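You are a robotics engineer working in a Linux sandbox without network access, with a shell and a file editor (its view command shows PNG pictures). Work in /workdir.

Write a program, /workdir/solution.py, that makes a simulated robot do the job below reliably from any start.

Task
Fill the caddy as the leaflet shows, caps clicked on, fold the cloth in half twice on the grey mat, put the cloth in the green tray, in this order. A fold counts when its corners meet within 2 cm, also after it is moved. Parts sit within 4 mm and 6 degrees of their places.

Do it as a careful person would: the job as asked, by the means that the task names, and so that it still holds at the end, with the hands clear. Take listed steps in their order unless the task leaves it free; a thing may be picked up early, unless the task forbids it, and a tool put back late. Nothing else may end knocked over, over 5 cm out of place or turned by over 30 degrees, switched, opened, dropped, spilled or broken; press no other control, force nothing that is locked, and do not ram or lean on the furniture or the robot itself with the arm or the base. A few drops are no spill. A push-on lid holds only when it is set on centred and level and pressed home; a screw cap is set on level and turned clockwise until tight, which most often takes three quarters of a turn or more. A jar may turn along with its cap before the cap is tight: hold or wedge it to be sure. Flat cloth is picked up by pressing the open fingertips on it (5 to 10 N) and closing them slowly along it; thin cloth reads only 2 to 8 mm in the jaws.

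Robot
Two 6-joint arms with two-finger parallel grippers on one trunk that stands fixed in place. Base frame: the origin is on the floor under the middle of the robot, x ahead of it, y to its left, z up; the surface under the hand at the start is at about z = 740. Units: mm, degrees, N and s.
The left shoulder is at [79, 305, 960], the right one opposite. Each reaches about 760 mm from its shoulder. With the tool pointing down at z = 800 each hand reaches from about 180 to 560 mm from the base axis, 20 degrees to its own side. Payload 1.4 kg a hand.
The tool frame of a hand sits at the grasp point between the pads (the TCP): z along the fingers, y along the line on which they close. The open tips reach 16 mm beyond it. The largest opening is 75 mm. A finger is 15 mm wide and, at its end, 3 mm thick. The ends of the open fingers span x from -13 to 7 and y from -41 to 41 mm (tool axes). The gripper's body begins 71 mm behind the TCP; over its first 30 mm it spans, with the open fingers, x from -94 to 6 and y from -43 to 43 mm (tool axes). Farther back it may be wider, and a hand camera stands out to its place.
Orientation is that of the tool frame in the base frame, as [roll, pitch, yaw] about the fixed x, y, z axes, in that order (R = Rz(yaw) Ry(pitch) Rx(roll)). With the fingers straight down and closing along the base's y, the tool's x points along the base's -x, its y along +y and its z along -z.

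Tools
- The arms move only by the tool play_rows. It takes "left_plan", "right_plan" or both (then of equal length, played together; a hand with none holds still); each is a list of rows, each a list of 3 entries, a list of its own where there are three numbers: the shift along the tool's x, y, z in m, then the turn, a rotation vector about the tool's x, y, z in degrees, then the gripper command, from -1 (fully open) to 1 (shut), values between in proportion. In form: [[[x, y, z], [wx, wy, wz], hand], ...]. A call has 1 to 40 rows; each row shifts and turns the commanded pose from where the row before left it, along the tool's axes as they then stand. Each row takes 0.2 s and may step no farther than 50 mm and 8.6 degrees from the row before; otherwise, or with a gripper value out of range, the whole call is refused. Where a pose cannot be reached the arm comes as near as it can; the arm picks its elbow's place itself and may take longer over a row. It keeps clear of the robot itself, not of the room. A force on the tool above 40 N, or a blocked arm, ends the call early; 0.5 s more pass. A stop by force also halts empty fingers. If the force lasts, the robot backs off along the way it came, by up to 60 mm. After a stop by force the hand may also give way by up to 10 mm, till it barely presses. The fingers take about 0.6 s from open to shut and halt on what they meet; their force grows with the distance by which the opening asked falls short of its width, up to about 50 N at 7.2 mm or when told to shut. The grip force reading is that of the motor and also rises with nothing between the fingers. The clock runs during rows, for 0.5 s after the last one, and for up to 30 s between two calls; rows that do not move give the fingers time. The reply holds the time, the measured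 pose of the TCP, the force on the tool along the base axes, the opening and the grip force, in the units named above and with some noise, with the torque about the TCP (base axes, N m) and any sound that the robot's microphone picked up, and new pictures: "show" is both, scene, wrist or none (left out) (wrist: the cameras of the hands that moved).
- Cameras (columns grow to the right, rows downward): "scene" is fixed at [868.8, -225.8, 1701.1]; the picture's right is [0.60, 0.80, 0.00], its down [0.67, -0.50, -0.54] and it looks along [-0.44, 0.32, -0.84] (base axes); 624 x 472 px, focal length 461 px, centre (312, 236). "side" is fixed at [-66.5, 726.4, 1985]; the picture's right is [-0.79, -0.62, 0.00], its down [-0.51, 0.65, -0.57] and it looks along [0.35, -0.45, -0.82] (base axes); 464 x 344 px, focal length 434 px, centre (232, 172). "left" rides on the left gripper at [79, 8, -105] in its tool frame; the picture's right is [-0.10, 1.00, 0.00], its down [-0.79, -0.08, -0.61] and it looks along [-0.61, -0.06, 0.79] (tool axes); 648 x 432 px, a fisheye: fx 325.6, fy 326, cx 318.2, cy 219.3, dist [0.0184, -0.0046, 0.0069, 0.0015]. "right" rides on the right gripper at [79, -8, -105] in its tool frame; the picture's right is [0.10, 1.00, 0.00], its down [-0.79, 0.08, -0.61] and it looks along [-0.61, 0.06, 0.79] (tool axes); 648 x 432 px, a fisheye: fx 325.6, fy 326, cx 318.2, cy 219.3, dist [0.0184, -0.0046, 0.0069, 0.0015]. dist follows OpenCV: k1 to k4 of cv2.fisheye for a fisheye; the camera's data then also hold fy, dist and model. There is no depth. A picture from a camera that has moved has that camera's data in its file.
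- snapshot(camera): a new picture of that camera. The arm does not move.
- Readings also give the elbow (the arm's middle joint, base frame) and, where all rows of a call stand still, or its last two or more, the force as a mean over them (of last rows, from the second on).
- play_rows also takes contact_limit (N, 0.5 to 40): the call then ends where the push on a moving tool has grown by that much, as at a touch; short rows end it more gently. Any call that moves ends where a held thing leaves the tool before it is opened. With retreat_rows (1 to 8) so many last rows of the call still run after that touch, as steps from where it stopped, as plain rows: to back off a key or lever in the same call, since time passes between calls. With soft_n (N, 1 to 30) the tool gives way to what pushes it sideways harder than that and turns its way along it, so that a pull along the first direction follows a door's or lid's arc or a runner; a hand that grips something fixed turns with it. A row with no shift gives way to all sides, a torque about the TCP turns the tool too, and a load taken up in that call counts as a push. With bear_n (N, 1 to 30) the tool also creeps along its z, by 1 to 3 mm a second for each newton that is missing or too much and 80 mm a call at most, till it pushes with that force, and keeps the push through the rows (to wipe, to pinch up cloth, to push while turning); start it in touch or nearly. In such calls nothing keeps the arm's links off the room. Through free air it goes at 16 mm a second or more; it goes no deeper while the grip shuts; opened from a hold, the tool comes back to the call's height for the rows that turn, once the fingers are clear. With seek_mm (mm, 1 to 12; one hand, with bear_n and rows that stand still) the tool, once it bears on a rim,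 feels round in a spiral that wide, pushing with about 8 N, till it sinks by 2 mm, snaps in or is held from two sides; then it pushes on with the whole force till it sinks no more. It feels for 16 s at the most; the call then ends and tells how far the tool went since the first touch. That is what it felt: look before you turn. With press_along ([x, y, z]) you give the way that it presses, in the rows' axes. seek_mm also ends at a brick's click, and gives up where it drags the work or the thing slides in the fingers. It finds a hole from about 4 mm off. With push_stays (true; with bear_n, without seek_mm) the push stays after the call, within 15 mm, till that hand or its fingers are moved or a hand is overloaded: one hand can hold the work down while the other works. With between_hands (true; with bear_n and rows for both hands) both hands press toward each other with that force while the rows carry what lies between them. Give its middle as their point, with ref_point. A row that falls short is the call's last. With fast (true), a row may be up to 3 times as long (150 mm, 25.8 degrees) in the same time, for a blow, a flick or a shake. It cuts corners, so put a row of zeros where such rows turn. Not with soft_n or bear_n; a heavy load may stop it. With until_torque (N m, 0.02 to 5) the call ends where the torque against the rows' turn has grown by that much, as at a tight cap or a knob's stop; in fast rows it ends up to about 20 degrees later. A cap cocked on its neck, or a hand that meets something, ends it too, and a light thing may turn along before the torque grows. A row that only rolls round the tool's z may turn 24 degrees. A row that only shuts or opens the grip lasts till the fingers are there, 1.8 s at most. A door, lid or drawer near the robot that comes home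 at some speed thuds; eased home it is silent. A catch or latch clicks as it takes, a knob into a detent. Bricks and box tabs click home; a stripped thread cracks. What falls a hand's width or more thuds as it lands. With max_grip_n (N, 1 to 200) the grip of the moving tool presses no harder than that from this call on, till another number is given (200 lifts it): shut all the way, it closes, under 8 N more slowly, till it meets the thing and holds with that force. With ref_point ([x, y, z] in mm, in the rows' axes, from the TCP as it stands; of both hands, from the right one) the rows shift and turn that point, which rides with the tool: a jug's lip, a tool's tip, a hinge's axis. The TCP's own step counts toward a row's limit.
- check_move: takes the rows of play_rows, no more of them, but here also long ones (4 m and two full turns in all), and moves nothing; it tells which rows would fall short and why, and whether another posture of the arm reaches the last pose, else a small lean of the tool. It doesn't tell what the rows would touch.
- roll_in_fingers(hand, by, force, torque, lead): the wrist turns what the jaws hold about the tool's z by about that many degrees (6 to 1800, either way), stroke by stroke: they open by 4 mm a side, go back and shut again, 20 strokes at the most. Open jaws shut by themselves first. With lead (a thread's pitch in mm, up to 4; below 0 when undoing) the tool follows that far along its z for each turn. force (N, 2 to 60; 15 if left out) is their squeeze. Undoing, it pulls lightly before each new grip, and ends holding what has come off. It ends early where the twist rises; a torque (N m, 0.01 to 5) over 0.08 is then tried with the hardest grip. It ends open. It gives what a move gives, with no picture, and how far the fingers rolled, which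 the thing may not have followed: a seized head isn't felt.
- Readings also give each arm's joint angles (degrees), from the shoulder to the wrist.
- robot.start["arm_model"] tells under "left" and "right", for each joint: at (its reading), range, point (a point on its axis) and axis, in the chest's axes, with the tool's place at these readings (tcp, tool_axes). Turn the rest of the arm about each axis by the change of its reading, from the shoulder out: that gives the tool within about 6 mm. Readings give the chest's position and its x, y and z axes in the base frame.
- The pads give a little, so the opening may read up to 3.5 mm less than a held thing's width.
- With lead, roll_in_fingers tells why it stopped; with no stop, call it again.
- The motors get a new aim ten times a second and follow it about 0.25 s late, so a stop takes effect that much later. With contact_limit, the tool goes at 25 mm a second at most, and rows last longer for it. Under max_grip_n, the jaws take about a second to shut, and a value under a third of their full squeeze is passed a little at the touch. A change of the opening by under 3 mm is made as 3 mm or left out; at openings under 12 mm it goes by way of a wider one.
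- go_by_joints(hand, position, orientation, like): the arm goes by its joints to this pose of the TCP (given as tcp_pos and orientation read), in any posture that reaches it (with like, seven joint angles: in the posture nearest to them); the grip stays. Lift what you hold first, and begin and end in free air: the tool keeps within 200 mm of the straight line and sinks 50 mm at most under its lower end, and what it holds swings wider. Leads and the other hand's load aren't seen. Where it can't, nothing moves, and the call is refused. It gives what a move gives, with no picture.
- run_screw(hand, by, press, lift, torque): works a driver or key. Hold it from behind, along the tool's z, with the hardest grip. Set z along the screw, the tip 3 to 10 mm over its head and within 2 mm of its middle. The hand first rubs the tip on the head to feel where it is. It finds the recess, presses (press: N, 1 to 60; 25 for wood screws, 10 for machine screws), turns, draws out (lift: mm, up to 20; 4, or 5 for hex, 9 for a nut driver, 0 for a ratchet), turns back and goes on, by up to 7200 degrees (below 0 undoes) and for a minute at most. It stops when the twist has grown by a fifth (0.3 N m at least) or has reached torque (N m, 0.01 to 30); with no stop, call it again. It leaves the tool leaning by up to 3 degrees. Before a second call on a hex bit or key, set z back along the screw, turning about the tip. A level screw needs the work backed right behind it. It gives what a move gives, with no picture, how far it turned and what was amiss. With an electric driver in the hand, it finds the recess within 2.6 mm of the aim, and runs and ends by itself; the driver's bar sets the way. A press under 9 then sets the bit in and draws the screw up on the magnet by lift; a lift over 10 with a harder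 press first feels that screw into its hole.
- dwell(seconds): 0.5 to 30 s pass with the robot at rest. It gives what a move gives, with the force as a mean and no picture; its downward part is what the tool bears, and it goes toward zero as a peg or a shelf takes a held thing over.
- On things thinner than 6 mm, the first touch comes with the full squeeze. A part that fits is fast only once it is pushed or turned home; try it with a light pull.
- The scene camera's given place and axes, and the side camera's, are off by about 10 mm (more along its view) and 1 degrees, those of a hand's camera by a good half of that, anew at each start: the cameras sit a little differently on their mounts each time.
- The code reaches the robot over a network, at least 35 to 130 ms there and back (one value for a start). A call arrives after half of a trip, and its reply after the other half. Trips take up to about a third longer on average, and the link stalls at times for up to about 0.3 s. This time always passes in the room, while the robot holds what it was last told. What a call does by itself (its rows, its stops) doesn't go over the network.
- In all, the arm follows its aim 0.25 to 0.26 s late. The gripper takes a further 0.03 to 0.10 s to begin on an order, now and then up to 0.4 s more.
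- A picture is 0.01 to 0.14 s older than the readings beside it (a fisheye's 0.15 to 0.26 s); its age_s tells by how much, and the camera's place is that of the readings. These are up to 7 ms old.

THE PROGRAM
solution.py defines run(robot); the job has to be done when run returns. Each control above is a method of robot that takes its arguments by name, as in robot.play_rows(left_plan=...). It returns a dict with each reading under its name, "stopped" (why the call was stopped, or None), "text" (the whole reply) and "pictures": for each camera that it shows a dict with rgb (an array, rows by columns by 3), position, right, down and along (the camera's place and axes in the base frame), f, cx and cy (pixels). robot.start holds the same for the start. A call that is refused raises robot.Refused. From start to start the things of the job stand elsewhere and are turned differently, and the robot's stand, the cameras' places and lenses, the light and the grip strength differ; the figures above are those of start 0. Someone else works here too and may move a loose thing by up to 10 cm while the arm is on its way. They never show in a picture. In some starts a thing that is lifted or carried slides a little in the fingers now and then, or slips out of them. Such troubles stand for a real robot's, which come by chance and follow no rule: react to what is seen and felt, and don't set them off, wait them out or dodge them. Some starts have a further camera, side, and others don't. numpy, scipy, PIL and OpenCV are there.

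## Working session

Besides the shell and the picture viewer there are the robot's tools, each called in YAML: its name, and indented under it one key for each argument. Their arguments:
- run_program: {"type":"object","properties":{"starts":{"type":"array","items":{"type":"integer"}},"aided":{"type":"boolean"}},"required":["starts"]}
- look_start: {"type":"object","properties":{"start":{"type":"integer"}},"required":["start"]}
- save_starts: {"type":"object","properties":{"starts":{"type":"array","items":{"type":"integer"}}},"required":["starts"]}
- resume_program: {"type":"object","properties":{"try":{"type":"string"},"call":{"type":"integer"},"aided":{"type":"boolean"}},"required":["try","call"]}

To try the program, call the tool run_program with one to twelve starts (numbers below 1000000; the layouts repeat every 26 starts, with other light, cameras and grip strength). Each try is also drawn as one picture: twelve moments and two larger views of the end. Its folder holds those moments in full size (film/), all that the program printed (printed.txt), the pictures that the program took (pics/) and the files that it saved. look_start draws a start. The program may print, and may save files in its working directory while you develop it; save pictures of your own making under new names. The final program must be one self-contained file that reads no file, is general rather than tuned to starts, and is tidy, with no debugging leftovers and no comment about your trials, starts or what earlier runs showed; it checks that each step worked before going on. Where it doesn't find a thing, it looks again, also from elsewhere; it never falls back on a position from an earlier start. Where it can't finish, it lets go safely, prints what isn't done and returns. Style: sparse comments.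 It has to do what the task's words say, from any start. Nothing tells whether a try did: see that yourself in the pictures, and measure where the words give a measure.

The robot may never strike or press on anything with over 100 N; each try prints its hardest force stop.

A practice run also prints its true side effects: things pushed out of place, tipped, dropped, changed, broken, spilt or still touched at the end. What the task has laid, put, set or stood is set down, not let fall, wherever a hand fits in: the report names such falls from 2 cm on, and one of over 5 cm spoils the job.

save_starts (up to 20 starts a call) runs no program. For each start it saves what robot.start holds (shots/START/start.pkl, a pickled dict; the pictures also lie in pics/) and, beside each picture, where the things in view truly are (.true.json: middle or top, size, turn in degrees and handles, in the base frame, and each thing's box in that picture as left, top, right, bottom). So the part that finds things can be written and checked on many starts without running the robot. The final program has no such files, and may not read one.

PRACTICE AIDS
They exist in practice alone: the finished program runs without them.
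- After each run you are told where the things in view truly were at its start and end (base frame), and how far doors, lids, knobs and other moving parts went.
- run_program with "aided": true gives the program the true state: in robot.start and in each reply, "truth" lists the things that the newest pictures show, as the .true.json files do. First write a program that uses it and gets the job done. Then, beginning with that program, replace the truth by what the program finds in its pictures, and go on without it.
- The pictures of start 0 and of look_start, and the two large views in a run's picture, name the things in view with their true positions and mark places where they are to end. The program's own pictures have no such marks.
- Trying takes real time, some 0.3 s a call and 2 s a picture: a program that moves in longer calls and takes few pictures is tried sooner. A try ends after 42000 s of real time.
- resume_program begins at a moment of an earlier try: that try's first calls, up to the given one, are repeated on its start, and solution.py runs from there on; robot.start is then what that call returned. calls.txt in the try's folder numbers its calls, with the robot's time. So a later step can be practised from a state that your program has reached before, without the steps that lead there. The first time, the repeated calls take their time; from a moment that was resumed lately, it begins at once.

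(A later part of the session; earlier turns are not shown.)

resume_program:
  try: "171_start1010"
  call: 218
  aided: true

```text
start 1010: the program ran to its end; ended at 491 s after 19 calls; force stops 0; side effects: none; picture: runs/176_start1010/film.png
truly, at the start (base frame, mm): marker caddy middle [589.0, 200.0, 763.0], turned -90.0 degrees; black marker middle [423.0, 297.0, 755.0], turned -90.0 degrees; blue marker middle [423.0, 385.0, 755.0], turned -90.0 degrees; red marker middle [423.0, 255.0, 755.0], turned -90.0 degrees; green marker middle [423.0, 341.0, 755.0], turned -90.0 degrees; board eraser middle [595.0, 369.0, 755.0], turned -155.0 degrees; board spray bottle middle [480.0, 180.0, 798.0], turned -35.0 degrees; black marker cap middle [350.0, 95.0, 750.0], turned 29.0 degrees; blue marker cap middle [322.0, 309.0, 750.0], turned 0.0 degrees; red marker cap middle [674.0, 239.0, 750.0], turned 13.0 degrees; green marker cap middle [475.0, 123.0, 750.0], turned -176.0 degrees; cloth middle [582.0, -85.0, 744.0], its own corners [[408.0, 44.0, 743.0], [451.0, -259.0, 743.0], [755.0, -209.0, 741.0], [715.0, 77.0, 743.0]], 99% lying open; grey mat top [534.0, -105.0, 742.0], turned -90.0 degrees; tray top [609.0, -443.0, 744.0], turned -91.0 degrees
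truly, at the end (base frame, mm): marker caddy middle [589.0, 200.0, 763.0], turned -90.0 degrees; black marker middle [423.0, 297.0, 755.0], turned -90.0 degrees; blue marker middle [423.0, 385.0, 755.0], turned -90.0 degrees; red marker middle [423.0, 255.0, 755.0], turned -90.0 degrees; green marker middle [423.0, 341.0, 755.0], turned -90.0 degrees; board eraser middle [595.0, 369.0, 755.0], turned -155.0 degrees; board spray bottle middle [480.0, 180.0, 798.0], turned -35.0 degrees; black marker cap middle [350.0, 95.0, 750.0], turned 29.0 degrees; blue marker cap middle [322.0, 309.0, 750.0], turned 0.0 degrees; red marker cap middle [674.0, 239.0, 750.0], turned 13.0 degrees; green marker cap middle [475.0, 123.0, 750.0], turned -176.0 degrees; cloth middle [587.0, -451.0, 749.0], its own corners [[652.0, -532.0, 751.0], [654.0, -527.0, 749.0], [658.0, -516.0, 747.0], [656.0, -518.0, 750.0]], 26% lying open; grey mat top [534.0, -105.0, 742.0], turned -90.0 degrees; tray top [582.0, -436.0, 744.0], turned -98.0 degrees; green tray middle [582.0, -436.0, 755.0], turned -98.0 degrees; blue charging module middle [609.0, -590.0, 762.0], turned -87.0 degrees
calls 237 real 67
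```

resume_program:
  try: "171_start1009"
  call: 220
  aided: true

```text
start 1009: the program ran to its end; ended at 498 s after 18 calls; force stops 0; side effects: none; picture: runs/177_start1009/film.png
truly, at the start (base frame, mm): marker caddy middle [605.0, 261.0, 763.0], turned -141.0 degrees; black marker middle [373.0, 347.0, 755.0], turned -90.0 degrees; blue marker middle [373.0, 435.0, 755.0], turned -90.0 degrees; red marker middle [373.0, 305.0, 755.0], turned -90.0 degrees; green marker middle [373.0, 391.0, 755.0], turned -90.0 degrees; board eraser middle [635.0, 418.0, 755.0], turned -29.0 degrees; board spray bottle middle [365.0, 224.0, 798.0], turned 97.0 degrees; black marker cap middle [474.0, 282.0, 750.0], turned 130.0 degrees; blue marker cap middle [299.0, 168.0, 750.0], turned -164.0 degrees; red marker cap middle [459.0, 169.0, 750.0], turned 7.0 degrees; green marker cap middle [377.0, 165.0, 750.0], turned 116.0 degrees; cloth middle [524.0, -80.0, 744.0], its own corners [[355.0, 56.0, 743.0], [386.0, -248.0, 743.0], [692.0, -211.0, 741.0], [663.0, 76.0, 743.0]], 99% lying open; grey mat top [484.0, -55.0, 742.0], turned -90.0 degrees; tray top [708.0, -372.0, 744.0], turned -86.0 degrees
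truly, at the end (base frame, mm): marker caddy middle [605.0, 261.0, 763.0], turned -141.0 degrees; black marker middle [373.0, 347.0, 755.0], turned -90.0 degrees; blue marker middle [373.0, 435.0, 755.0], turned -90.0 degrees; red marker middle [373.0, 305.0, 755.0], turned -90.0 degrees; green marker middle [373.0, 391.0, 755.0], turned -90.0 degrees; board eraser middle [635.0, 418.0, 755.0], turned -29.0 degrees; board spray bottle middle [365.0, 224.0, 798.0], turned 97.0 degrees; black marker cap middle [474.0, 282.0, 750.0], turned 130.0 degrees; blue marker cap middle [299.0, 168.0, 750.0], turned -164.0 degrees; red marker cap middle [459.0, 169.0, 750.0], turned 7.0 degrees; green marker cap middle [377.0, 165.0, 750.0], turned 116.0 degrees; cloth middle [545.0, -389.0, 749.0], its own corners [[622.0, -460.0, 750.0], [617.0, -462.0, 747.0], [620.0, -450.0, 747.0], [621.0, -452.0, 752.0]], 27% lying open; grey mat top [484.0, -55.0, 742.0], turned -90.0 degrees; tray top [539.0, -374.0, 744.0], turned -94.0 degrees; blue charging module middle [559.0, -540.0, 762.0], turned -87.0 degrees; green tray middle [539.0, -374.0, 755.0], turned -94.0 degrees
calls 238 real 54
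```

```bash
cd /workdir && ./fr.sh 176 177; grep -a -h "^ *\(down\|lowX\|freeX\)" runs/17[6-7]*/out.txt | cut -c1-36 | tr '\n' ' ' | tr -s ' '
```

```text
1010: down 2,1,14|1,0,3|-8,2,9 S14/9 lowX 3,0,15|2,-1,2|-8,2,9 S15/10 lowX 1,1,16|2,1,4|-8,3,10 S16/10 freeX 9,-13,11|6,-9,3|1,-6,6 S19/16 pressed 8,-14,0|6,-8,0|-1,-6,2 S16/16 ironX 9,-15,4|6,-9,2|0,-3,3 S18/17
1009: down 4,-1,6|3,-1,-5|-6,0,8 S16/9 lowX 2,-1,6|3,-1,-4|-6,1,8 S15/9 lowX 2,-1,6|3,-1,-4|-6,1,8 S15/9 freeX 5,-4,12|2,-5,-6|-1,-1,12 S19/6 pressed 7,-7,1|5,-12,0|1,-11,2 S13/13 ironX 9,-5,3|7,-10,0|2,-1,5 S12/12
down 218 c3 165,-395, 22| lowX 219 c3 166,-395, 19| lowX 220 c3 167,-395, 17| freeX 222 c3 173,-396, 13| down 220 c3 145,-392, 26| lowX 221 c3 148,-391, 19| lowX 222 c3 148,-391, 19| freeX 224 c3 152,-393, 25| 
```

```bash
cd /workdir && cat > tmp/e.py <<'E'
from ed import *
f='src/m_cloth.py'
sub(f,"[(0, K('drop', 7))])}, 12)","[(0, 7), (0, K('drop', -2))])}, 12, free=False)")
sub(f,"""        if height > K('stand', 18) or norm(lag) > K('lag', 16):
            aside = (lag - lag @ out * out) / 3
            self.pat(self.right, corner + aside - K('patat', 10) * out + 3 * UP, out, K('patf', 2.5), skim=K('skim', 32))
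""","""        curled = lag @ out < -K('lag', 13)
        if curled or height > K('stand', 18):
            aside = (lag - lag @ out * out) / 3
            self.pat(self.right, corner + aside - K('patat', 4) * out + 3 * UP, out, K('patf', 2.5), skim=K('skim', 30) * curled)
""")
import re
s=open(f).read().replace("log('    height %.0f lag %.0f' % (height, norm(lag)),","log('    height %.0f lag %.0f %.0f' % (height, norm(lag), lag @ out),");open(f,'w').write(s)
E
PYTHONPATH=. python3 tmp/e.py; ./var.sh none "[{}]" dbg cdbg full; cat dev/full.py
```

```text
def run(robot):
    robot = Rec(robot); t0 = time.time()
    try:
        pick_variant()
        b = restore(Job, robot) if robot.start['clock'] > 1 else Job(robot); stage = getattr(b, 'step', 0)
        for k, name in enumerate(K('steps', ['survey', 'fill', 'fold_once', 'fold_again', 'stow'])):
            if k < stage: continue
            getattr(b, name)(); b.clear_off(); b.shot(name); b.step = k + 1
            if k > 1: b.tell(name.upper())
            checkpoint(b, name.replace('_', '-'))
    except Stuck as e: log('STUCK', e, *[f.name for f in traceback.extract_tb(e.__traceback__)][1:]); print('STUCK', e); b.give_up()
    except Exception: print(traceback.format_exc()[-300:]); log(traceback.format_exc())
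    print('calls', robot.n, 'real %.0f' % (time.time() - t0))
```

run_program:
  starts: [1011,1012,1013,1014,1015,1016,1017,1018,1019,1020]
  aided: true

```text
start 1011: the program ran to its end; ended at 1332 s after 623 calls; force stops 0; side effects: none; picture: runs/178_start1011/film.png
truly, at the start (base frame, mm): marker caddy middle [540.0, 184.0, 763.0], turned -91.0 degrees; black marker middle [373.0, 297.0, 755.0], turned -90.0 degrees; blue marker middle [373.0, 385.0, 755.0], turned -90.0 degrees; red marker middle [373.0, 255.0, 755.0], turned -90.0 degrees; green marker middle [373.0, 341.0, 755.0], turned -90.0 degrees; board eraser middle [633.0, 368.0, 755.0], turned -149.0 degrees; board spray bottle middle [518.0, 320.0, 798.0], turned -155.0 degrees; black marker cap middle [306.0, 106.0, 750.0], turned 169.0 degrees; blue marker cap middle [408.0, 153.0, 750.0], turned 133.0 degrees; red marker cap middle [688.0, 108.0, 750.0], turned 177.0 degrees; green marker cap middle [425.0, 99.0, 750.0], turned -174.0 degrees; cloth middle [439.0, -120.0, 744.0], its own corners [[269.0, 13.0, 741.0], [304.0, -290.0, 743.0], [609.0, -248.0, 743.0], [576.0, 38.0, 743.0]], 99% lying open; grey mat top [484.0, -105.0, 742.0], turned -90.0 degrees; tray top [595.0, -416.0, 744.0], turned -98.0 degrees
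truly, at the end (base frame, mm): marker caddy middle [540.0, 184.0, 763.0], turned -91.0 degrees; black marker middle [572.0, 248.0, 810.0], turned -86.0 degrees; blue marker middle [571.0, 205.0, 810.0], turned -60.0 degrees; red marker middle [570.0, 160.0, 810.0], turned -87.0 degrees; green marker middle [568.0, 118.0, 810.0], turned -30.0 degrees; board eraser middle [519.0, 211.0, 761.0], turned 89.0 degrees; board spray bottle middle [517.0, 125.0, 804.0], turned 107.0 degrees; black marker cap middle [572.0, 248.0, 864.0], turned -177.0 degrees; blue marker cap middle [571.0, 205.0, 864.0], turned -143.0 degrees; red marker cap middle [570.0, 160.0, 864.0], turned -21.0 degrees; green marker cap middle [568.0, 118.0, 864.0], turned -132.0 degrees; cloth middle [581.0, -438.0, 749.0], its own corners [[641.0, -521.0, 753.0], [639.0, -519.0, 751.0], [644.0, -506.0, 750.0], [639.0, -515.0, 766.0]], 27% lying open; grey mat top [484.0, -105.0, 742.0], turned -90.0 degrees; tray top [576.0, -421.0, 744.0], turned -100.0 degrees
calls 623 real 1864

start 1012: the program ran to its end; ended at 1118 s after 547 calls; force stops 0; side effects: none; picture: runs/178_start1012/film.png
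truly, at the start (base frame, mm): marker caddy middle [494.0, 211.0, 763.0], turned -103.0 degrees; black marker middle [323.0, 297.0, 755.0], turned -90.0 degrees; blue marker middle [323.0, 385.0, 755.0], turned -90.0 degrees; red marker middle [323.0, 255.0, 755.0], turned -90.0 degrees; green marker middle [323.0, 341.0, 755.0], turned -90.0 degrees; board eraser middle [544.0, 371.0, 755.0], turned -23.0 degrees; board spray bottle middle [612.0, 156.0, 798.0], turned 4.0 degrees; black marker cap middle [314.0, 115.0, 750.0], turned 28.0 degrees; blue marker cap middle [235.0, 128.0, 750.0], turned -21.0 degrees; red marker cap middle [294.0, 151.0, 750.0], turned -113.0 degrees; green marker cap middle [276.0, 432.0, 750.0], turned -65.0 degrees; cloth middle [481.0, -129.0, 744.0], its own corners [[315.0, 10.0, 743.0], [340.0, -294.0, 743.0], [647.0, -263.0, 741.0], [623.0, 24.0, 743.0]], 99% lying open; grey mat top [434.0, -105.0, 742.0], turned -90.0 degrees; tray top [644.0, -424.0, 744.0], turned -105.0 degrees
truly, at the end (base frame, mm): marker caddy middle [494.0, 211.0, 763.0], turned -103.0 degrees; black marker middle [539.0, 269.0, 810.0], turned -128.0 degrees; blue marker middle [528.0, 227.0, 810.0], turned -118.0 degrees; red marker middle [519.0, 183.0, 810.0], turned -154.0 degrees; green marker middle [509.0, 139.0, 810.0], turned -63.0 degrees; board eraser middle [481.0, 244.0, 761.0], turned 77.0 degrees; board spray bottle middle [459.0, 156.0, 804.0], turned -45.0 degrees; black marker cap middle [539.0, 269.0, 864.0], turned 127.0 degrees; blue marker cap middle [528.0, 227.0, 864.0], turned 157.0 degrees; red marker cap middle [519.0, 183.0, 864.0], turned -156.0 degrees; green marker cap middle [509.0, 139.0, 864.0], turned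 -146.0 degrees; cloth middle [639.0, -443.0, 749.0], its own corners [[692.0, -532.0, 751.0], [690.0, -529.0, 749.0], [689.0, -528.0, 745.0], [691.0, -526.0, 760.0]], 26% lying open; grey mat top [434.0, -105.0, 742.0], turned -90.0 degrees; tray top [635.0, -426.0, 744.0], turned -107.0 degrees
calls 547 real 1611

start 1013: the program ran to its end; ended at 1114 s after 580 calls; force stops 0; side effects: none; picture: runs/178_start1013/film.png
truly, at the start (base frame, mm): marker caddy middle [531.0, 236.0, 763.0], turned -93.0 degrees; black marker middle [373.0, 347.0, 755.0], turned -90.0 degrees; blue marker middle [373.0, 435.0, 755.0], turned -90.0 degrees; red marker middle [373.0, 305.0, 755.0], turned -90.0 degrees; green marker middle [373.0, 391.0, 755.0], turned -90.0 degrees; board eraser middle [633.0, 394.0, 755.0], turned -176.0 degrees; board spray bottle middle [641.0, 237.0, 798.0], turned -132.0 degrees; black marker cap middle [423.0, 211.0, 750.0], turned -44.0 degrees; blue marker cap middle [662.0, 304.0, 750.0], turned 117.0 degrees; red marker cap middle [472.0, 390.0, 750.0], turned 93.0 degrees; green marker cap middle [269.0, 402.0, 750.0], turned 58.0 degrees; cloth middle [486.0, -24.0, 744.0], its own corners [[313.0, 106.0, 743.0], [355.0, -197.0, 743.0], [659.0, -149.0, 743.0], [619.0, 137.0, 743.0]], 99% lying open; grey mat top [484.0, -55.0, 742.0], turned -90.0 degrees; tray top [612.0, -365.0, 744.0], turned -86.0 degrees
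truly, at the end (base frame, mm): marker caddy middle [531.0, 236.0, 763.0], turned -93.0 degrees; black marker middle [564.0, 301.0, 810.0], turned -128.0 degrees; blue marker middle [563.0, 257.0, 810.0], turned -66.0 degrees; red marker middle [560.0, 213.0, 810.0], turned -145.0 degrees; green marker middle [559.0, 170.0, 810.0], turned -58.0 degrees; board eraser middle [514.0, 265.0, 761.0], turned 88.0 degrees; board spray bottle middle [507.0, 178.0, 804.0], turned -175.0 degrees; black marker cap middle [564.0, 301.0, 864.0], turned 126.0 degrees; blue marker cap middle [563.0, 257.0, 864.0], turned 178.0 degrees; red marker cap middle [560.0, 213.0, 864.0], turned -165.0 degrees; green marker cap middle [559.0, 170.0, 864.0], turned -153.0 degrees; cloth middle [611.0, -381.0, 749.0], its own corners [[692.0, -446.0, 749.0], [687.0, -441.0, 747.0], [687.0, -443.0, 745.0], [690.0, -440.0, 750.0]], 26% lying open; grey mat top [484.0, -55.0, 742.0], turned -90.0 degrees; tray top [601.0, -373.0, 744.0], turned -87.0 degrees
calls 580 real 1556

start 1014: the program ran to its end; ended at 2090 s after 926 calls; force stops 0; side effects: none; picture: runs/178_start1014/film.png
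truly, at the start (base frame, mm): marker caddy middle [598.0, 318.0, 764.0], turned 62.0 degrees; black marker middle [373.0, 447.0, 755.0], turned -90.0 degrees; blue marker middle [373.0, 535.0, 755.0], turned -90.0 degrees; red marker middle [373.0, 405.0, 755.0], turned -90.0 degrees; green marker middle [373.0, 491.0, 755.0], turned -90.0 degrees; board eraser middle [590.0, 507.0, 755.0], turned 161.0 degrees; board spray bottle middle [312.0, 299.0, 798.0], turned 27.0 degrees; black marker cap middle [473.0, 379.0, 750.0], turned 96.0 degrees; blue marker cap middle [448.0, 322.0, 750.0], turned 25.0 degrees; red marker cap middle [458.0, 271.0, 750.0], turned -10.0 degrees; green marker cap middle [359.0, 366.0, 750.0], turned -173.0 degrees; cloth middle [445.0, 37.0, 744.0], its own corners [[273.0, 169.0, 741.0], [312.0, -134.0, 743.0], [617.0, -90.0, 743.0], [580.0, 196.0, 743.0]], 99% lying open; grey mat top [484.0, 45.0, 742.0], turned -90.0 degrees; tray top [589.0, -276.0, 744.0], turned -92.0 degrees
truly, at the end (base frame, mm): marker caddy middle [601.0, 319.0, 764.0], turned 60.0 degrees; black marker middle [542.0, 277.0, 812.0], turned -38.0 degrees; blue marker middle [564.0, 316.0, 811.0], turned -35.0 degrees; red marker middle [587.0, 354.0, 811.0], turned -145.0 degrees; green marker middle [608.0, 392.0, 810.0], turned -128.0 degrees; board eraser middle [604.0, 284.0, 763.0], turned -120.0 degrees; board spray bottle middle [648.0, 363.0, 805.0], turned 169.0 degrees; black marker cap middle [542.0, 278.0, 866.0], turned 122.0 degrees; blue marker cap middle [564.0, 316.0, 865.0], turned 144.0 degrees; red marker cap middle [587.0, 354.0, 865.0], turned 84.0 degrees; green marker cap middle [608.0, 393.0, 865.0], turned 134.0 degrees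; cloth middle [583.0, -296.0, 748.0], its own corners [[647.0, -372.0, 751.0], [648.0, -376.0, 750.0], [648.0, -373.0, 746.0], [648.0, -371.0, 752.0]], 27% lying open; grey mat top [484.0, 45.0, 742.0], turned -90.0 degrees; tray top [574.0, -282.0, 744.0], turned -95.0 degrees
calls 926 real 2629

start 1015: the program ran to its end; ended at 1512 s after 805 calls; force stops 0; side effects: none; picture: runs/178_start1015/film.png
truly, at the start (base frame, mm): marker caddy middle [689.0, 77.0, 763.0], turned -174.0 degrees; black marker middle [473.0, 147.0, 755.0], turned -90.0 degrees; blue marker middle [473.0, 235.0, 755.0], turned -90.0 degrees; red marker middle [473.0, 105.0, 755.0], turned -90.0 degrees; green marker middle [473.0, 191.0, 755.0], turned -90.0 degrees; board eraser middle [657.0, 225.0, 755.0], turned -103.0 degrees; board spray bottle middle [375.0, -120.0, 798.0], turned -109.0 degrees; black marker cap middle [454.0, 25.0, 750.0], turned 161.0 degrees; blue marker cap middle [392.0, -14.0, 750.0], turned -91.0 degrees; red marker cap middle [631.0, -65.0, 752.0], turned -139.0 degrees; green marker cap middle [362.0, 231.0, 750.0], turned 118.0 degrees; cloth middle [613.0, -254.0, 744.0], its own corners [[433.0, -133.0, 743.0], [491.0, -433.0, 743.0], [792.0, -370.0, 741.0], [738.0, -86.0, 743.0]], 99% lying open; grey mat top [584.0, -255.0, 742.0], turned -90.0 degrees; tray top [654.0, -588.0, 744.0], turned -84.0 degrees
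truly, at the end (base frame, mm): marker caddy middle [689.0, 77.0, 763.0], turned -174.0 degrees; black marker middle [758.0, 55.0, 810.0], turned -94.0 degrees; blue marker middle [714.0, 51.0, 810.0], turned -123.0 degrees; red marker middle [671.0, 45.0, 810.0], turned -69.0 degrees; green marker middle [627.0, 40.0, 810.0], turned -71.0 degrees; board eraser middle [713.0, 100.0, 761.0], turned -174.0 degrees; board spray bottle middle [627.0, 91.0, 804.0], turned -164.0 degrees; black marker cap middle [758.0, 55.0, 864.0], turned 143.0 degrees; blue marker cap middle [714.0, 51.0, 864.0], turned 137.0 degrees; red marker cap middle [671.0, 45.0, 864.0], turned 168.0 degrees; green marker cap middle [627.0, 40.0, 864.0], turned 105.0 degrees; cloth middle [646.0, -596.0, 748.0], its own corners [[710.0, -671.0, 749.0], [713.0, -680.0, 747.0], [713.0, -672.0, 745.0], [712.0, -671.0, 750.0]], 27% lying open; grey mat top [584.0, -255.0, 742.0], turned -90.0 degrees; tray top [638.0, -588.0, 744.0], turned -93.0 degrees
calls 805 real 1990

start 1016: the program ran to its end; ended at 1376 s after 641 calls; force stops 0; side effects: none; picture: runs/178_start1016/film.png
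truly, at the start (base frame, mm): marker caddy middle [621.0, 293.0, 763.0], turned 115.0 degrees; black marker middle [373.0, 397.0, 755.0], turned -90.0 degrees; blue marker middle [373.0, 485.0, 755.0], turned -90.0 degrees; red marker middle [373.0, 355.0, 755.0], turned -90.0 degrees; green marker middle [373.0, 441.0, 755.0], turned -90.0 degrees; board eraser middle [516.0, 470.0, 755.0], turned 110.0 degrees; board spray bottle middle [448.0, 219.0, 798.0], turned 57.0 degrees; black marker cap middle [411.0, 278.0, 750.0], turned 159.0 degrees; blue marker cap middle [315.0, 304.0, 750.0], turned 10.0 degrees; red marker cap middle [389.0, 217.0, 750.0], turned 65.0 degrees; green marker cap middle [287.0, 60.0, 751.0], turned -91.0 degrees; cloth middle [471.0, -35.0, 744.0], its own corners [[303.0, 101.0, 743.0], [333.0, -202.0, 743.0], [639.0, -167.0, 743.0], [611.0, 120.0, 743.0]], 99% lying open; grey mat top [484.0, -5.0, 742.0], turned -90.0 degrees; tray top [602.0, -321.0, 744.0], turned -103.0 degrees
truly, at the end (base frame, mm): marker caddy middle [614.0, 294.0, 763.0], turned 136.0 degrees; black marker middle [641.0, 226.0, 810.0], turned -50.0 degrees; blue marker middle [609.0, 257.0, 810.0], turned -49.0 degrees; red marker middle [577.0, 288.0, 810.0], turned -143.0 degrees; green marker middle [546.0, 319.0, 810.0], turned -131.0 degrees; board eraser middle [646.0, 290.0, 761.0], turned 137.0 degrees; board spray bottle middle [582.0, 351.0, 804.0], turned -39.0 degrees; black marker cap middle [641.0, 226.0, 864.0], turned -124.0 degrees; blue marker cap middle [609.0, 257.0, 864.0], turned -156.0 degrees; red marker cap middle [577.0, 288.0, 864.0], turned 147.0 degrees; green marker cap middle [546.0, 319.0, 864.0], turned 111.0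 degrees; cloth middle [588.0, -338.0, 749.0], its own corners [[658.0, -411.0, 752.0], [657.0, -411.0, 750.0], [656.0, -410.0, 745.0], [658.0, -412.0, 753.0]], 25% lying open; grey mat top [484.0, -5.0, 742.0], turned -90.0 degrees; tray top [582.0, -321.0, 744.0], turned -94.0 degrees
calls 641 real 1852

start 1017: the program ran to its end; ended at 1347 s after 664 calls; force stops 0; side effects: none; picture: runs/178_start1017/film.png
truly, at the start (base frame, mm): marker caddy middle [557.0, 248.0, 763.0], turned -171.0 degrees; black marker middle [373.0, 397.0, 755.0], turned -90.0 degrees; blue marker middle [373.0, 485.0, 755.0], turned -90.0 degrees; red marker middle [373.0, 355.0, 755.0], turned -90.0 degrees; green marker middle [373.0, 441.0, 755.0], turned -90.0 degrees; board eraser middle [669.0, 444.0, 755.0], turned 115.0 degrees; board spray bottle middle [512.0, 400.0, 798.0], turned -144.0 degrees; black marker cap middle [531.0, 483.0, 750.0], turned 92.0 degrees; blue marker cap middle [363.0, 272.0, 750.0], turned -70.0 degrees; red marker cap middle [464.0, 522.0, 750.0], turned -166.0 degrees; green marker cap middle [273.0, 469.0, 750.0], turned 80.0 degrees; cloth middle [473.0, -29.0, 744.0], its own corners [[293.0, 92.0, 743.0], [351.0, -208.0, 743.0], [652.0, -145.0, 743.0], [598.0, 139.0, 743.0]], 99% lying open; grey mat top [484.0, -5.0, 742.0], turned -90.0 degrees; tray top [680.0, -327.0, 744.0], turned -90.0 degrees
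truly, at the end (base frame, mm): marker caddy middle [557.0, 248.0, 763.0], turned -171.0 degrees; black marker middle [627.0, 228.0, 810.0], turned -67.0 degrees; blue marker middle [584.0, 222.0, 810.0], turned -138.0 degrees; red marker middle [540.0, 215.0, 810.0], turned -87.0 degrees; green marker middle [496.0, 208.0, 810.0], turned -32.0 degrees; board eraser middle [580.0, 272.0, 761.0], turned -172.0 degrees; board spray bottle middle [495.0, 261.0, 804.0], turned 143.0 degrees; black marker cap middle [627.0, 228.0, 864.0], turned 140.0 degrees; blue marker cap middle [584.0, 222.0, 864.0], turned 132.0 degrees; red marker cap middle [540.0, 215.0, 864.0], turned 89.0 degrees; green marker cap middle [496.0, 208.0, 864.0], turned -151.0 degrees; cloth middle [673.0, -346.0, 750.0], its own corners [[747.0, -422.0, 759.0], [724.0, -418.0, 745.0], [736.0, -411.0, 755.0], [748.0, -408.0, 754.0]], 27% lying open; grey mat top [484.0, -5.0, 742.0], turned -90.0 degrees; tray top [665.0, -329.0, 744.0], turned -91.0 degrees
calls 664 real 1829

start 1018: the program ran to its end; ended at 1275 s after 625 calls; force stops 0; side effects: none; picture: runs/178_start1018/film.png
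truly, at the start (base frame, mm): marker caddy middle [601.0, 348.0, 763.0], turned 131.0 degrees; black marker middle [373.0, 447.0, 755.0], turned -90.0 degrees; blue marker middle [373.0, 535.0, 755.0], turned -90.0 degrees; red marker middle [373.0, 405.0, 755.0], turned -90.0 degrees; green marker middle [373.0, 491.0, 755.0], turned -90.0 degrees; board eraser middle [580.0, 525.0, 755.0], turned 60.0 degrees; board spray bottle middle [388.0, 284.0, 798.0], turned -156.0 degrees; black marker cap middle [320.0, 331.0, 750.0], turned -85.0 degrees; blue marker cap middle [431.0, 357.0, 750.0], turned -128.0 degrees; red marker cap middle [476.0, 251.0, 751.0], turned 85.0 degrees; green marker cap middle [487.0, 554.0, 750.0], turned 136.0 degrees; cloth middle [511.0, 55.0, 744.0], its own corners [[341.0, 189.0, 743.0], [376.0, -115.0, 743.0], [681.0, -74.0, 743.0], [648.0, 213.0, 743.0]], 99% lying open; grey mat top [484.0, 45.0, 742.0], turned -90.0 degrees; tray top [662.0, -274.0, 744.0], turned -88.0 degrees
truly, at the end (base frame, mm): marker caddy middle [601.0, 348.0, 763.0], turned 131.0 degrees; black marker middle [622.0, 278.0, 810.0], turned -45.0 degrees; blue marker middle [594.0, 312.0, 810.0], turned -35.0 degrees; red marker middle [564.0, 345.0, 810.0], turned -133.0 degrees; green marker middle [535.0, 377.0, 810.0], turned -126.0 degrees; board eraser middle [634.0, 342.0, 761.0], turned -50.0 degrees; board spray bottle middle [578.0, 408.0, 804.0], turned -130.0 degrees; black marker cap middle [622.0, 278.0, 864.0], turned -175.0 degrees; blue marker cap middle [594.0, 312.0, 864.0], turned -119.0 degrees; red marker cap middle [564.0, 345.0, 864.0], turned -131.0 degrees; green marker cap middle [535.0, 377.0, 864.0], turned -141.0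 degrees; cloth middle [656.0, -292.0, 748.0], its own corners [[730.0, -363.0, 748.0], [731.0, -363.0, 747.0], [729.0, -361.0, 745.0], [731.0, -361.0, 754.0]], 27% lying open; grey mat top [484.0, 45.0, 742.0], turned -90.0 degrees; tray top [649.0, -280.0, 744.0], turned -90.0 degrees
calls 625 real 1794

start 1019: the program ran to its end; ended at 1249 s after 655 calls; force stops 0; side effects: none; picture: runs/178_start1019/film.png
truly, at the start (base frame, mm): marker caddy middle [531.0, 163.0, 764.0], turned -99.0 degrees; black marker middle [323.0, 297.0, 755.0], turned -90.0 degrees; blue marker middle [323.0, 385.0, 755.0], turned -90.0 degrees; red marker middle [323.0, 255.0, 755.0], turned -90.0 degrees; green marker middle [323.0, 341.0, 755.0], turned -90.0 degrees; board eraser middle [517.0, 336.0, 755.0], turned -20.0 degrees; board spray bottle middle [419.0, 202.0, 798.0], turned -156.0 degrees; black marker cap middle [343.0, 101.0, 751.0], turned 99.0 degrees; blue marker cap middle [231.0, 158.0, 750.0], turned -84.0 degrees; red marker cap middle [426.0, 338.0, 750.0], turned -93.0 degrees; green marker cap middle [353.0, 176.0, 750.0], turned -27.0 degrees; cloth middle [416.0, -91.0, 744.0], its own corners [[245.0, 42.0, 743.0], [282.0, -262.0, 743.0], [587.0, -219.0, 743.0], [552.0, 67.0, 746.0]], 99% lying open; grey mat top [434.0, -105.0, 742.0], turned -90.0 degrees; tray top [625.0, -400.0, 744.0], turned -85.0 degrees
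truly, at the end (base frame, mm): marker caddy middle [529.0, 164.0, 764.0], turned -98.0 degrees; black marker middle [569.0, 226.0, 810.0], turned -113.0 degrees; blue marker middle [563.0, 181.0, 811.0], turned -129.0 degrees; red marker middle [556.0, 138.0, 811.0], turned -73.0 degrees; green marker middle [550.0, 95.0, 812.0], turned -65.0 degrees; board eraser middle [512.0, 193.0, 762.0], turned 82.0 degrees; board spray bottle middle [501.0, 106.0, 806.0], turned -154.0 degrees; black marker cap middle [569.0, 227.0, 864.0], turned 95.0 degrees; blue marker cap middle [563.0, 182.0, 865.0], turned 143.0 degrees; red marker cap middle [556.0, 139.0, 866.0], turned -175.0 degrees; green marker cap middle [550.0, 95.0, 866.0], turned 119.0 degrees; cloth middle [619.0, -430.0, 750.0], its own corners [[691.0, -498.0, 759.0], [693.0, -497.0, 758.0], [694.0, -485.0, 754.0], [694.0, -495.0, 760.0]], 26% lying open; grey mat top [434.0, -105.0, 742.0], turned -90.0 degrees; tray top [611.0, -412.0, 744.0], turned -89.0 degrees
calls 655 real 1797

start 1020: the program ran to its end; ended at 1521 s after 720 calls; force stops 0; side effects: none; picture: runs/178_start1020/film.png
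truly, at the start (base frame, mm): marker caddy middle [545.0, 317.0, 763.0], turned 88.0 degrees; black marker middle [323.0, 397.0, 755.0], turned -90.0 degrees; blue marker middle [323.0, 485.0, 755.0], turned -90.0 degrees; red marker middle [323.0, 355.0, 755.0], turned -90.0 degrees; green marker middle [323.0, 441.0, 755.0], turned -90.0 degrees; board eraser middle [494.0, 482.0, 755.0], turned 7.0 degrees; board spray bottle middle [415.0, 212.0, 798.0], turned 90.0 degrees; black marker cap middle [208.0, 421.0, 750.0], turned -66.0 degrees; blue marker cap middle [341.0, 232.0, 750.0], turned -174.0 degrees; red marker cap middle [415.0, 297.0, 750.0], turned -3.0 degrees; green marker cap middle [333.0, 305.0, 750.0], turned -129.0 degrees; cloth middle [410.0, 6.0, 744.0], its own corners [[239.0, 139.0, 743.0], [276.0, -165.0, 743.0], [581.0, -122.0, 743.0], [546.0, 165.0, 743.0]], 99% lying open; grey mat top [434.0, -5.0, 742.0], turned -90.0 degrees; tray top [505.0, -336.0, 744.0], turned -95.0 degrees
truly, at the end (base frame, mm): marker caddy middle [539.0, 317.0, 763.0], turned 68.0 degrees; black marker middle [487.0, 266.0, 810.0], turned -128.0 degrees; blue marker middle [502.0, 307.0, 810.0], turned -126.0 degrees; red marker middle [520.0, 348.0, 810.0], turned -127.0 degrees; green marker middle [535.0, 389.0, 810.0], turned -108.0 degrees; board eraser middle [548.0, 283.0, 761.0], turned 68.0 degrees; board spray bottle middle [580.0, 368.0, 804.0], turned 37.0 degrees; black marker cap middle [487.0, 266.0, 864.0], turned 138.0 degrees; blue marker cap middle [502.0, 307.0, 864.0], turned -124.0 degrees; red marker cap middle [520.0, 348.0, 864.0], turned 157.0 degrees; green marker cap middle [535.0, 389.0, 864.0], turned 130.0 degrees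; cloth middle [517.0, -345.0, 749.0], its own corners [[584.0, -424.0, 752.0], [581.0, -422.0, 750.0], [582.0, -421.0, 745.0], [586.0, -420.0, 753.0]], 27% lying open; grey mat top [434.0, -5.0, 742.0], turned -90.0 degrees; tray top [506.0, -336.0, 744.0], turned -95.0 degrees
calls 720 real 2045
```

```bash
cd /workdir && ./uv.sh 178 FOLD_AGAIN gripped freed patted STOW; grep -a -H "height" runs/178_start*/out.txt | cut -c15-80 | tr -s ' ' | tr '\n' ';' | sed 's/.out.txt: height//g'; ./sm.sh 178 100 6; python3 cad.py 178
```

```text
1011: F1 -10,-7|-9,4 F2 5,4,4|0,-1,3|-5,2,16 S17/10 gripped 4,-1,5|0,0,1|1,0,6 S6/4 freed 7,-10,9|4,-10,3|0,-6,19 S20/13 patted 11,-11,1|8,-11,0|6,-10,15 S19/15 STOW 10,-11,3|8,-12,1|4,-10,16 S19/15
1012: F1 -8,-8|-11,3 F2 5,5,4|-1,6,2|-6,4,15 S17/11 gripped 4,-1,6|-1,0,2|0,0,8 S8/5 freed 5,-1,6|1,0,2|1,3,14 S14/5 STOW 5,-1,6|1,0,4|0,3,15 S15/6
1013: F1 -8,-6|-12,0 F2 1,0,1|-4,-8,1|-3,6,7 S15/13 gripped 3,0,8|-6,0,1|-3,0,10 S11/8 freed 6,0,8|-1,0,4|1,4,8 S10/7 STOW 6,1,4|-1,1,2|0,4,5 S7/7
1014: F1 -6,-10|-10,3 F2 -6,1,9|-6,0,7|-6,-2,10 S12/7 gripped -5,1,4|-2,1,2|-6,0,6 S8/6 freed -2,-1,8|0,-4,7|-2,1,9 S9/5 STOW -1,0,5|2,-2,4|-1,1,6 S6/5
1015: F1 1,-10|-5,3 F2 -6,5,4|0,-1,1|-6,6,8 S12/9 gripped -8,0,3|-1,0,1|-8,0,4 S9/8 freed -6,5,11|2,-4,10|-5,5,12 S14/12 STOW -1,-3,4|8,-2,2|-1,-1,5 S10/9
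1016: F1 -8,-7|-11,5 F2 1,2,5|-2,-2,3|-1,4,8 S9/6 gripped 0,0,3|-3,0,2|0,0,4 S4/3 freed 2,1,7|1,0,5|3,0,8 S8/3 STOW 2,1,7|1,0,5|3,0,8 S8/3
1017: F1 -6,-9|-11,-0 F2 6,3,6|5,-6,6|-4,3,9 S13/13 gripped 4,-1,16|3,-1,0|-8,-1,21 S24/12 freed 11,-4,11|4,-7,-4|-1,3,8 S17/13 patted 22,2,-2|-4,-14,-8|15,16,-4 S37/36 STOW 16,1,4|-2,-13,-10|6,11,-1 S28/26
1018: F1 -7,-8|-8,2 F2 -4,2,6|0,0,5|-3,3,11 S12/4 gripped 1,-1,1|-1,1,1|0,0,3 S3/2 freed 3,0,3|2,2,2|2,2,10 S10/3 STOW 2,-1,3|3,0,2|1,1,9 S9/3
1019: F1 -11,-7|-8,4 F2 -3,-1,5|-3,6,5|-5,2,6 S8/7 gripped -1,0,3|0,0,1|-3,0,4 S5/3 freed 2,-12,13|4,-9,8|2,-6,12 S18/12 patted 8,-11,4|8,-8,4|8,-8,5 S14/14 STOW 8,-10,5|9,-8,4|8,-6,6 S14/13
1020: F1 -9,-9|-11,2 F2 0,0,4|-3,-6,3|-5,5,8 S12/11 gripped 1,0,1|-4,0,1|-4,0,4 S6/6 freed 2,8,13|0,4,4|-1,11,12 S16/11 patted 4,-1,7|0,-1,5|1,4,8 S9/5 STOW 4,-1,7|0,-1,5|1,4,8 S9/5
1011 23 lag 8 -7 [ 7. 10. 16. 26.];1011 18 lag 5 -5 [ 6. 6. 7. 21.];1012 12 lag 5 -4 [ 1. 3. 7. 15.];1013 9 lag 6 -6 [1. 5. 9. 9.];1014 16 lag 5 -5 [ 9. 16. 17. 18.];1015 14 lag 14 -12 [ 1. 11. 12. 13.];1016 10 lag 3 -3 [1. 6. 8. 9.];1017 22 lag 22 -21 [11. 7. 22. 19.];1017 10 lag 18 -15 [9. 1. 7. 5.];1018 10 lag 3 -2 [ 1. 3. 4. 11.];1019 18 lag 30 -23 [ 7. 15. 20. 19.];1019 13 lag 4 -4 [ 7. 11. 11. 12.];1020 22 lag 30 -24 [10. 14. 23. 22.];1020 8 lag 5 -5 [1. 6. 8. 9.];== runs/178_start1011
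BRING red cap 80
   JUMP 332 board eraser [633. 368. 755.] [631. 376. 756.]
eraser 2 370
   JUMP 562 tray [ 594. -416.  744.] [ 555. -424.  744.]
   JUMP 562 green tray [ 594. -416.  755.] [ 555. -424.  755.]
   JUMP 615 tray [ 555. -424.  744.] [ 576. -421.  744.]
snap at: 15 12 12 15  last: checkpoint 623 stow
== runs/178_start1012
   JUMP 497 tray [ 643. -423.  744.] [ 541. -425.  744.]
   JUMP 497 green tray [ 643. -423.  755.] [ 541. -425.  755.]
   JUMP 529 tray [ 540. -425.  744.] [ 620. -426.  744.]
   JUMP 529 green tray [ 540. -425.  755.] [ 620. -426.  755.]
   JUMP 539 tray [ 619. -426.  744.] [ 635. -426.  744.]
   JUMP 539 green tray [ 619. -426.  755.] [ 635. -426.  755.]
snap at: 12 15 15 18  last: checkpoint 547 stow
== runs/178_start1013
   JUMP 539 tray [ 612. -366.  744.] [ 580. -370.  744.]
   JUMP 539 green tray [ 612. -366.  755.] [ 580. -370.  755.]
   JUMP 572 tray [ 580. -370.  744.] [ 599. -373.  744.]
   JUMP 572 green tray [ 580. -370.  755.] [ 599. -373.  755.]
snap at: 15 18 15 18  last: checkpoint 580 stow
== runs/178_start1014
   JUMP 82 black marker cap [473. 379. 750.] [497. 480. 750.]
   STUCK the eraser does not go in 402
eraser 2 532
   STUCK the bottle does not go in 567
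   STUCK the bottle does not go in 668
bottle 2 678
snap at: 12 15 15 15  last: checkpoint 926 stow
== runs/178_start1015
   STUCK a straight move is out of reach 107
black marker 2 153
black cap 2 331
eraser 2 469
   JUMP 787 tray [ 470. -577.  744.] [ 624. -589.  744.]
   JUMP 787 green tray [ 470. -577.  755.] [ 624. -589.  755.]
snap at: 15 15 18 15  last: checkpoint 805 stow
== runs/178_start1016
stand ['eraser'] 100 [18.4 26.  26.  22.1 22.1]
BRING caddy 80
stand ['eraser'] 100 [18.4 26.  26.  22.1 22.1]
eraser 2 402
   JUMP 606 tray [ 601. -320.  744.] [ 582. -321.  744.]
   JUMP 606 green tray [ 601. -320.  755.] [ 582. -321.  755.]
snap at: 15 15 15 15  last: checkpoint 641 stow
== runs/178_start1017
eraser 2 381
   JUMP 564 tray [ 679. -327.  744.] [ 564. -328.  744.]
   JUMP 564 green tray [ 679. -327.  755.] [ 564. -328.  755.]
   JUMP 656 tray [ 562. -328.  744.] [ 665. -329.  744.]
   JUMP 656 green tray [ 562. -328.  755.] [ 665. -329.  755.]
snap at: 15 15 15 15  last: checkpoint 664 stow
== runs/178_start1018
   JUMP 377 board eraser [632. 344. 781.] [639. 347. 781.]
eraser 2 401
   JUMP 576 tray [ 662. -274.  744.] [ 554. -278.  744.]
   JUMP 576 green tray [ 662. -274.  755.] [ 554. -278.  755.]
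   JUMP 615 tray [ 554. -278.  744.] [ 648. -280.  744.]
   JUMP 615 green tray [ 554. -278.  755.] [ 648. -280.  755.]
snap at: 18 18 15 15  last: checkpoint 625 stow
== runs/178_start1019
   JUMP 115 green marker cap [353. 176. 750.] [344. 170. 750.]
   JUMP 116 green marker cap [344. 170. 750.] [283. 121. 750.]
   JUMP 592 tray [ 625. -400.  744.] [ 549. -418.  744.]
   JUMP 592 green tray [ 625. -400.  755.] [ 549. -418.  755.]
   JUMP 647 tray [ 548. -418.  744.] [ 606. -413.  744.]
   JUMP 647 green tray [ 548. -418.  755.] [ 606. -413.  755.]
snap at: 12 18 15  last: checkpoint 655 stow
== runs/178_start1020
stand ['eraser'] 100 [19.8 31.6 22.9 21.6 21.9 24.4 24.6 23.8 32.6]
BRING caddy 80
stand ['eraser'] 100 [19.8 31.6 22.9 21.6 21.9 24.4 24.6 23.8 32.6]
red cap 2 285
black cap 2 369
   STUCK stopped in row 4 (left hand): the held thing left the tool; the commanded pose is now the m
snap at: 12 12 12 12  last: checkpoint 720 stow
1011  1.5,0.9/0 0.5,0.6/0 1.5,0.4/0 -0.5,-0.9/0 0.4,-1.5/0 -1.6,-2.0/0
1012  -0.6,0.8/0 -1.2,-0.5/0 -0.3,0.7/0 0.8,0.8/0 -2.2,-0.1/0 0.5,-1.7/0
1013  -0.6,-0.4/0 -0.6,0.9/0 -0.5,0.2/0 -1.6,1.4/0 -1.1,1.5/0 -1.8,-0.9/0
1014  0.1,0.1/1 0.9,0.5/1 1.3,-0.4/1 0.7,0.4/1 -1.8,-0.1/1 0.6,1.3/1
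1015  -0.3,-0.9/0 -0.1,-1.5/0 -0.8,-0.1/0 -0.5,0.3/0 0.7,-0.4/0 -0.8,-0.4/0
1016  -0.7,0.2/0 -0.1,0.1/0 0.4,0.0/0 0.3,-0.7/0 1.2,0.6/0 1.6,1.2/0
1017  -0.0,0.7/0 -0.6,-0.1/0 -0.0,-0.1/0 0.5,-0.0/0 0.5,-0.1/0 -1.8,-2.5/0
1018  -0.6,0.1/0 -0.6,-1.1/0 0.0,-0.1/0 -0.8,0.8/0 0.8,-1.0/0 -0.6,-2.0/0
1019  -1.0,1.0/1 0.4,1.3/1 -0.0,0.4/1 -0.6,0.4/1 0.6,-0.9/1 0.3,0.3/1
1020  -0.8,-0.9/0 -1.1,0.6/0 -0.4,-0.8/0 -0.7,0.7/0 -1.2,-1.1/0 1.6,1.1/0
```

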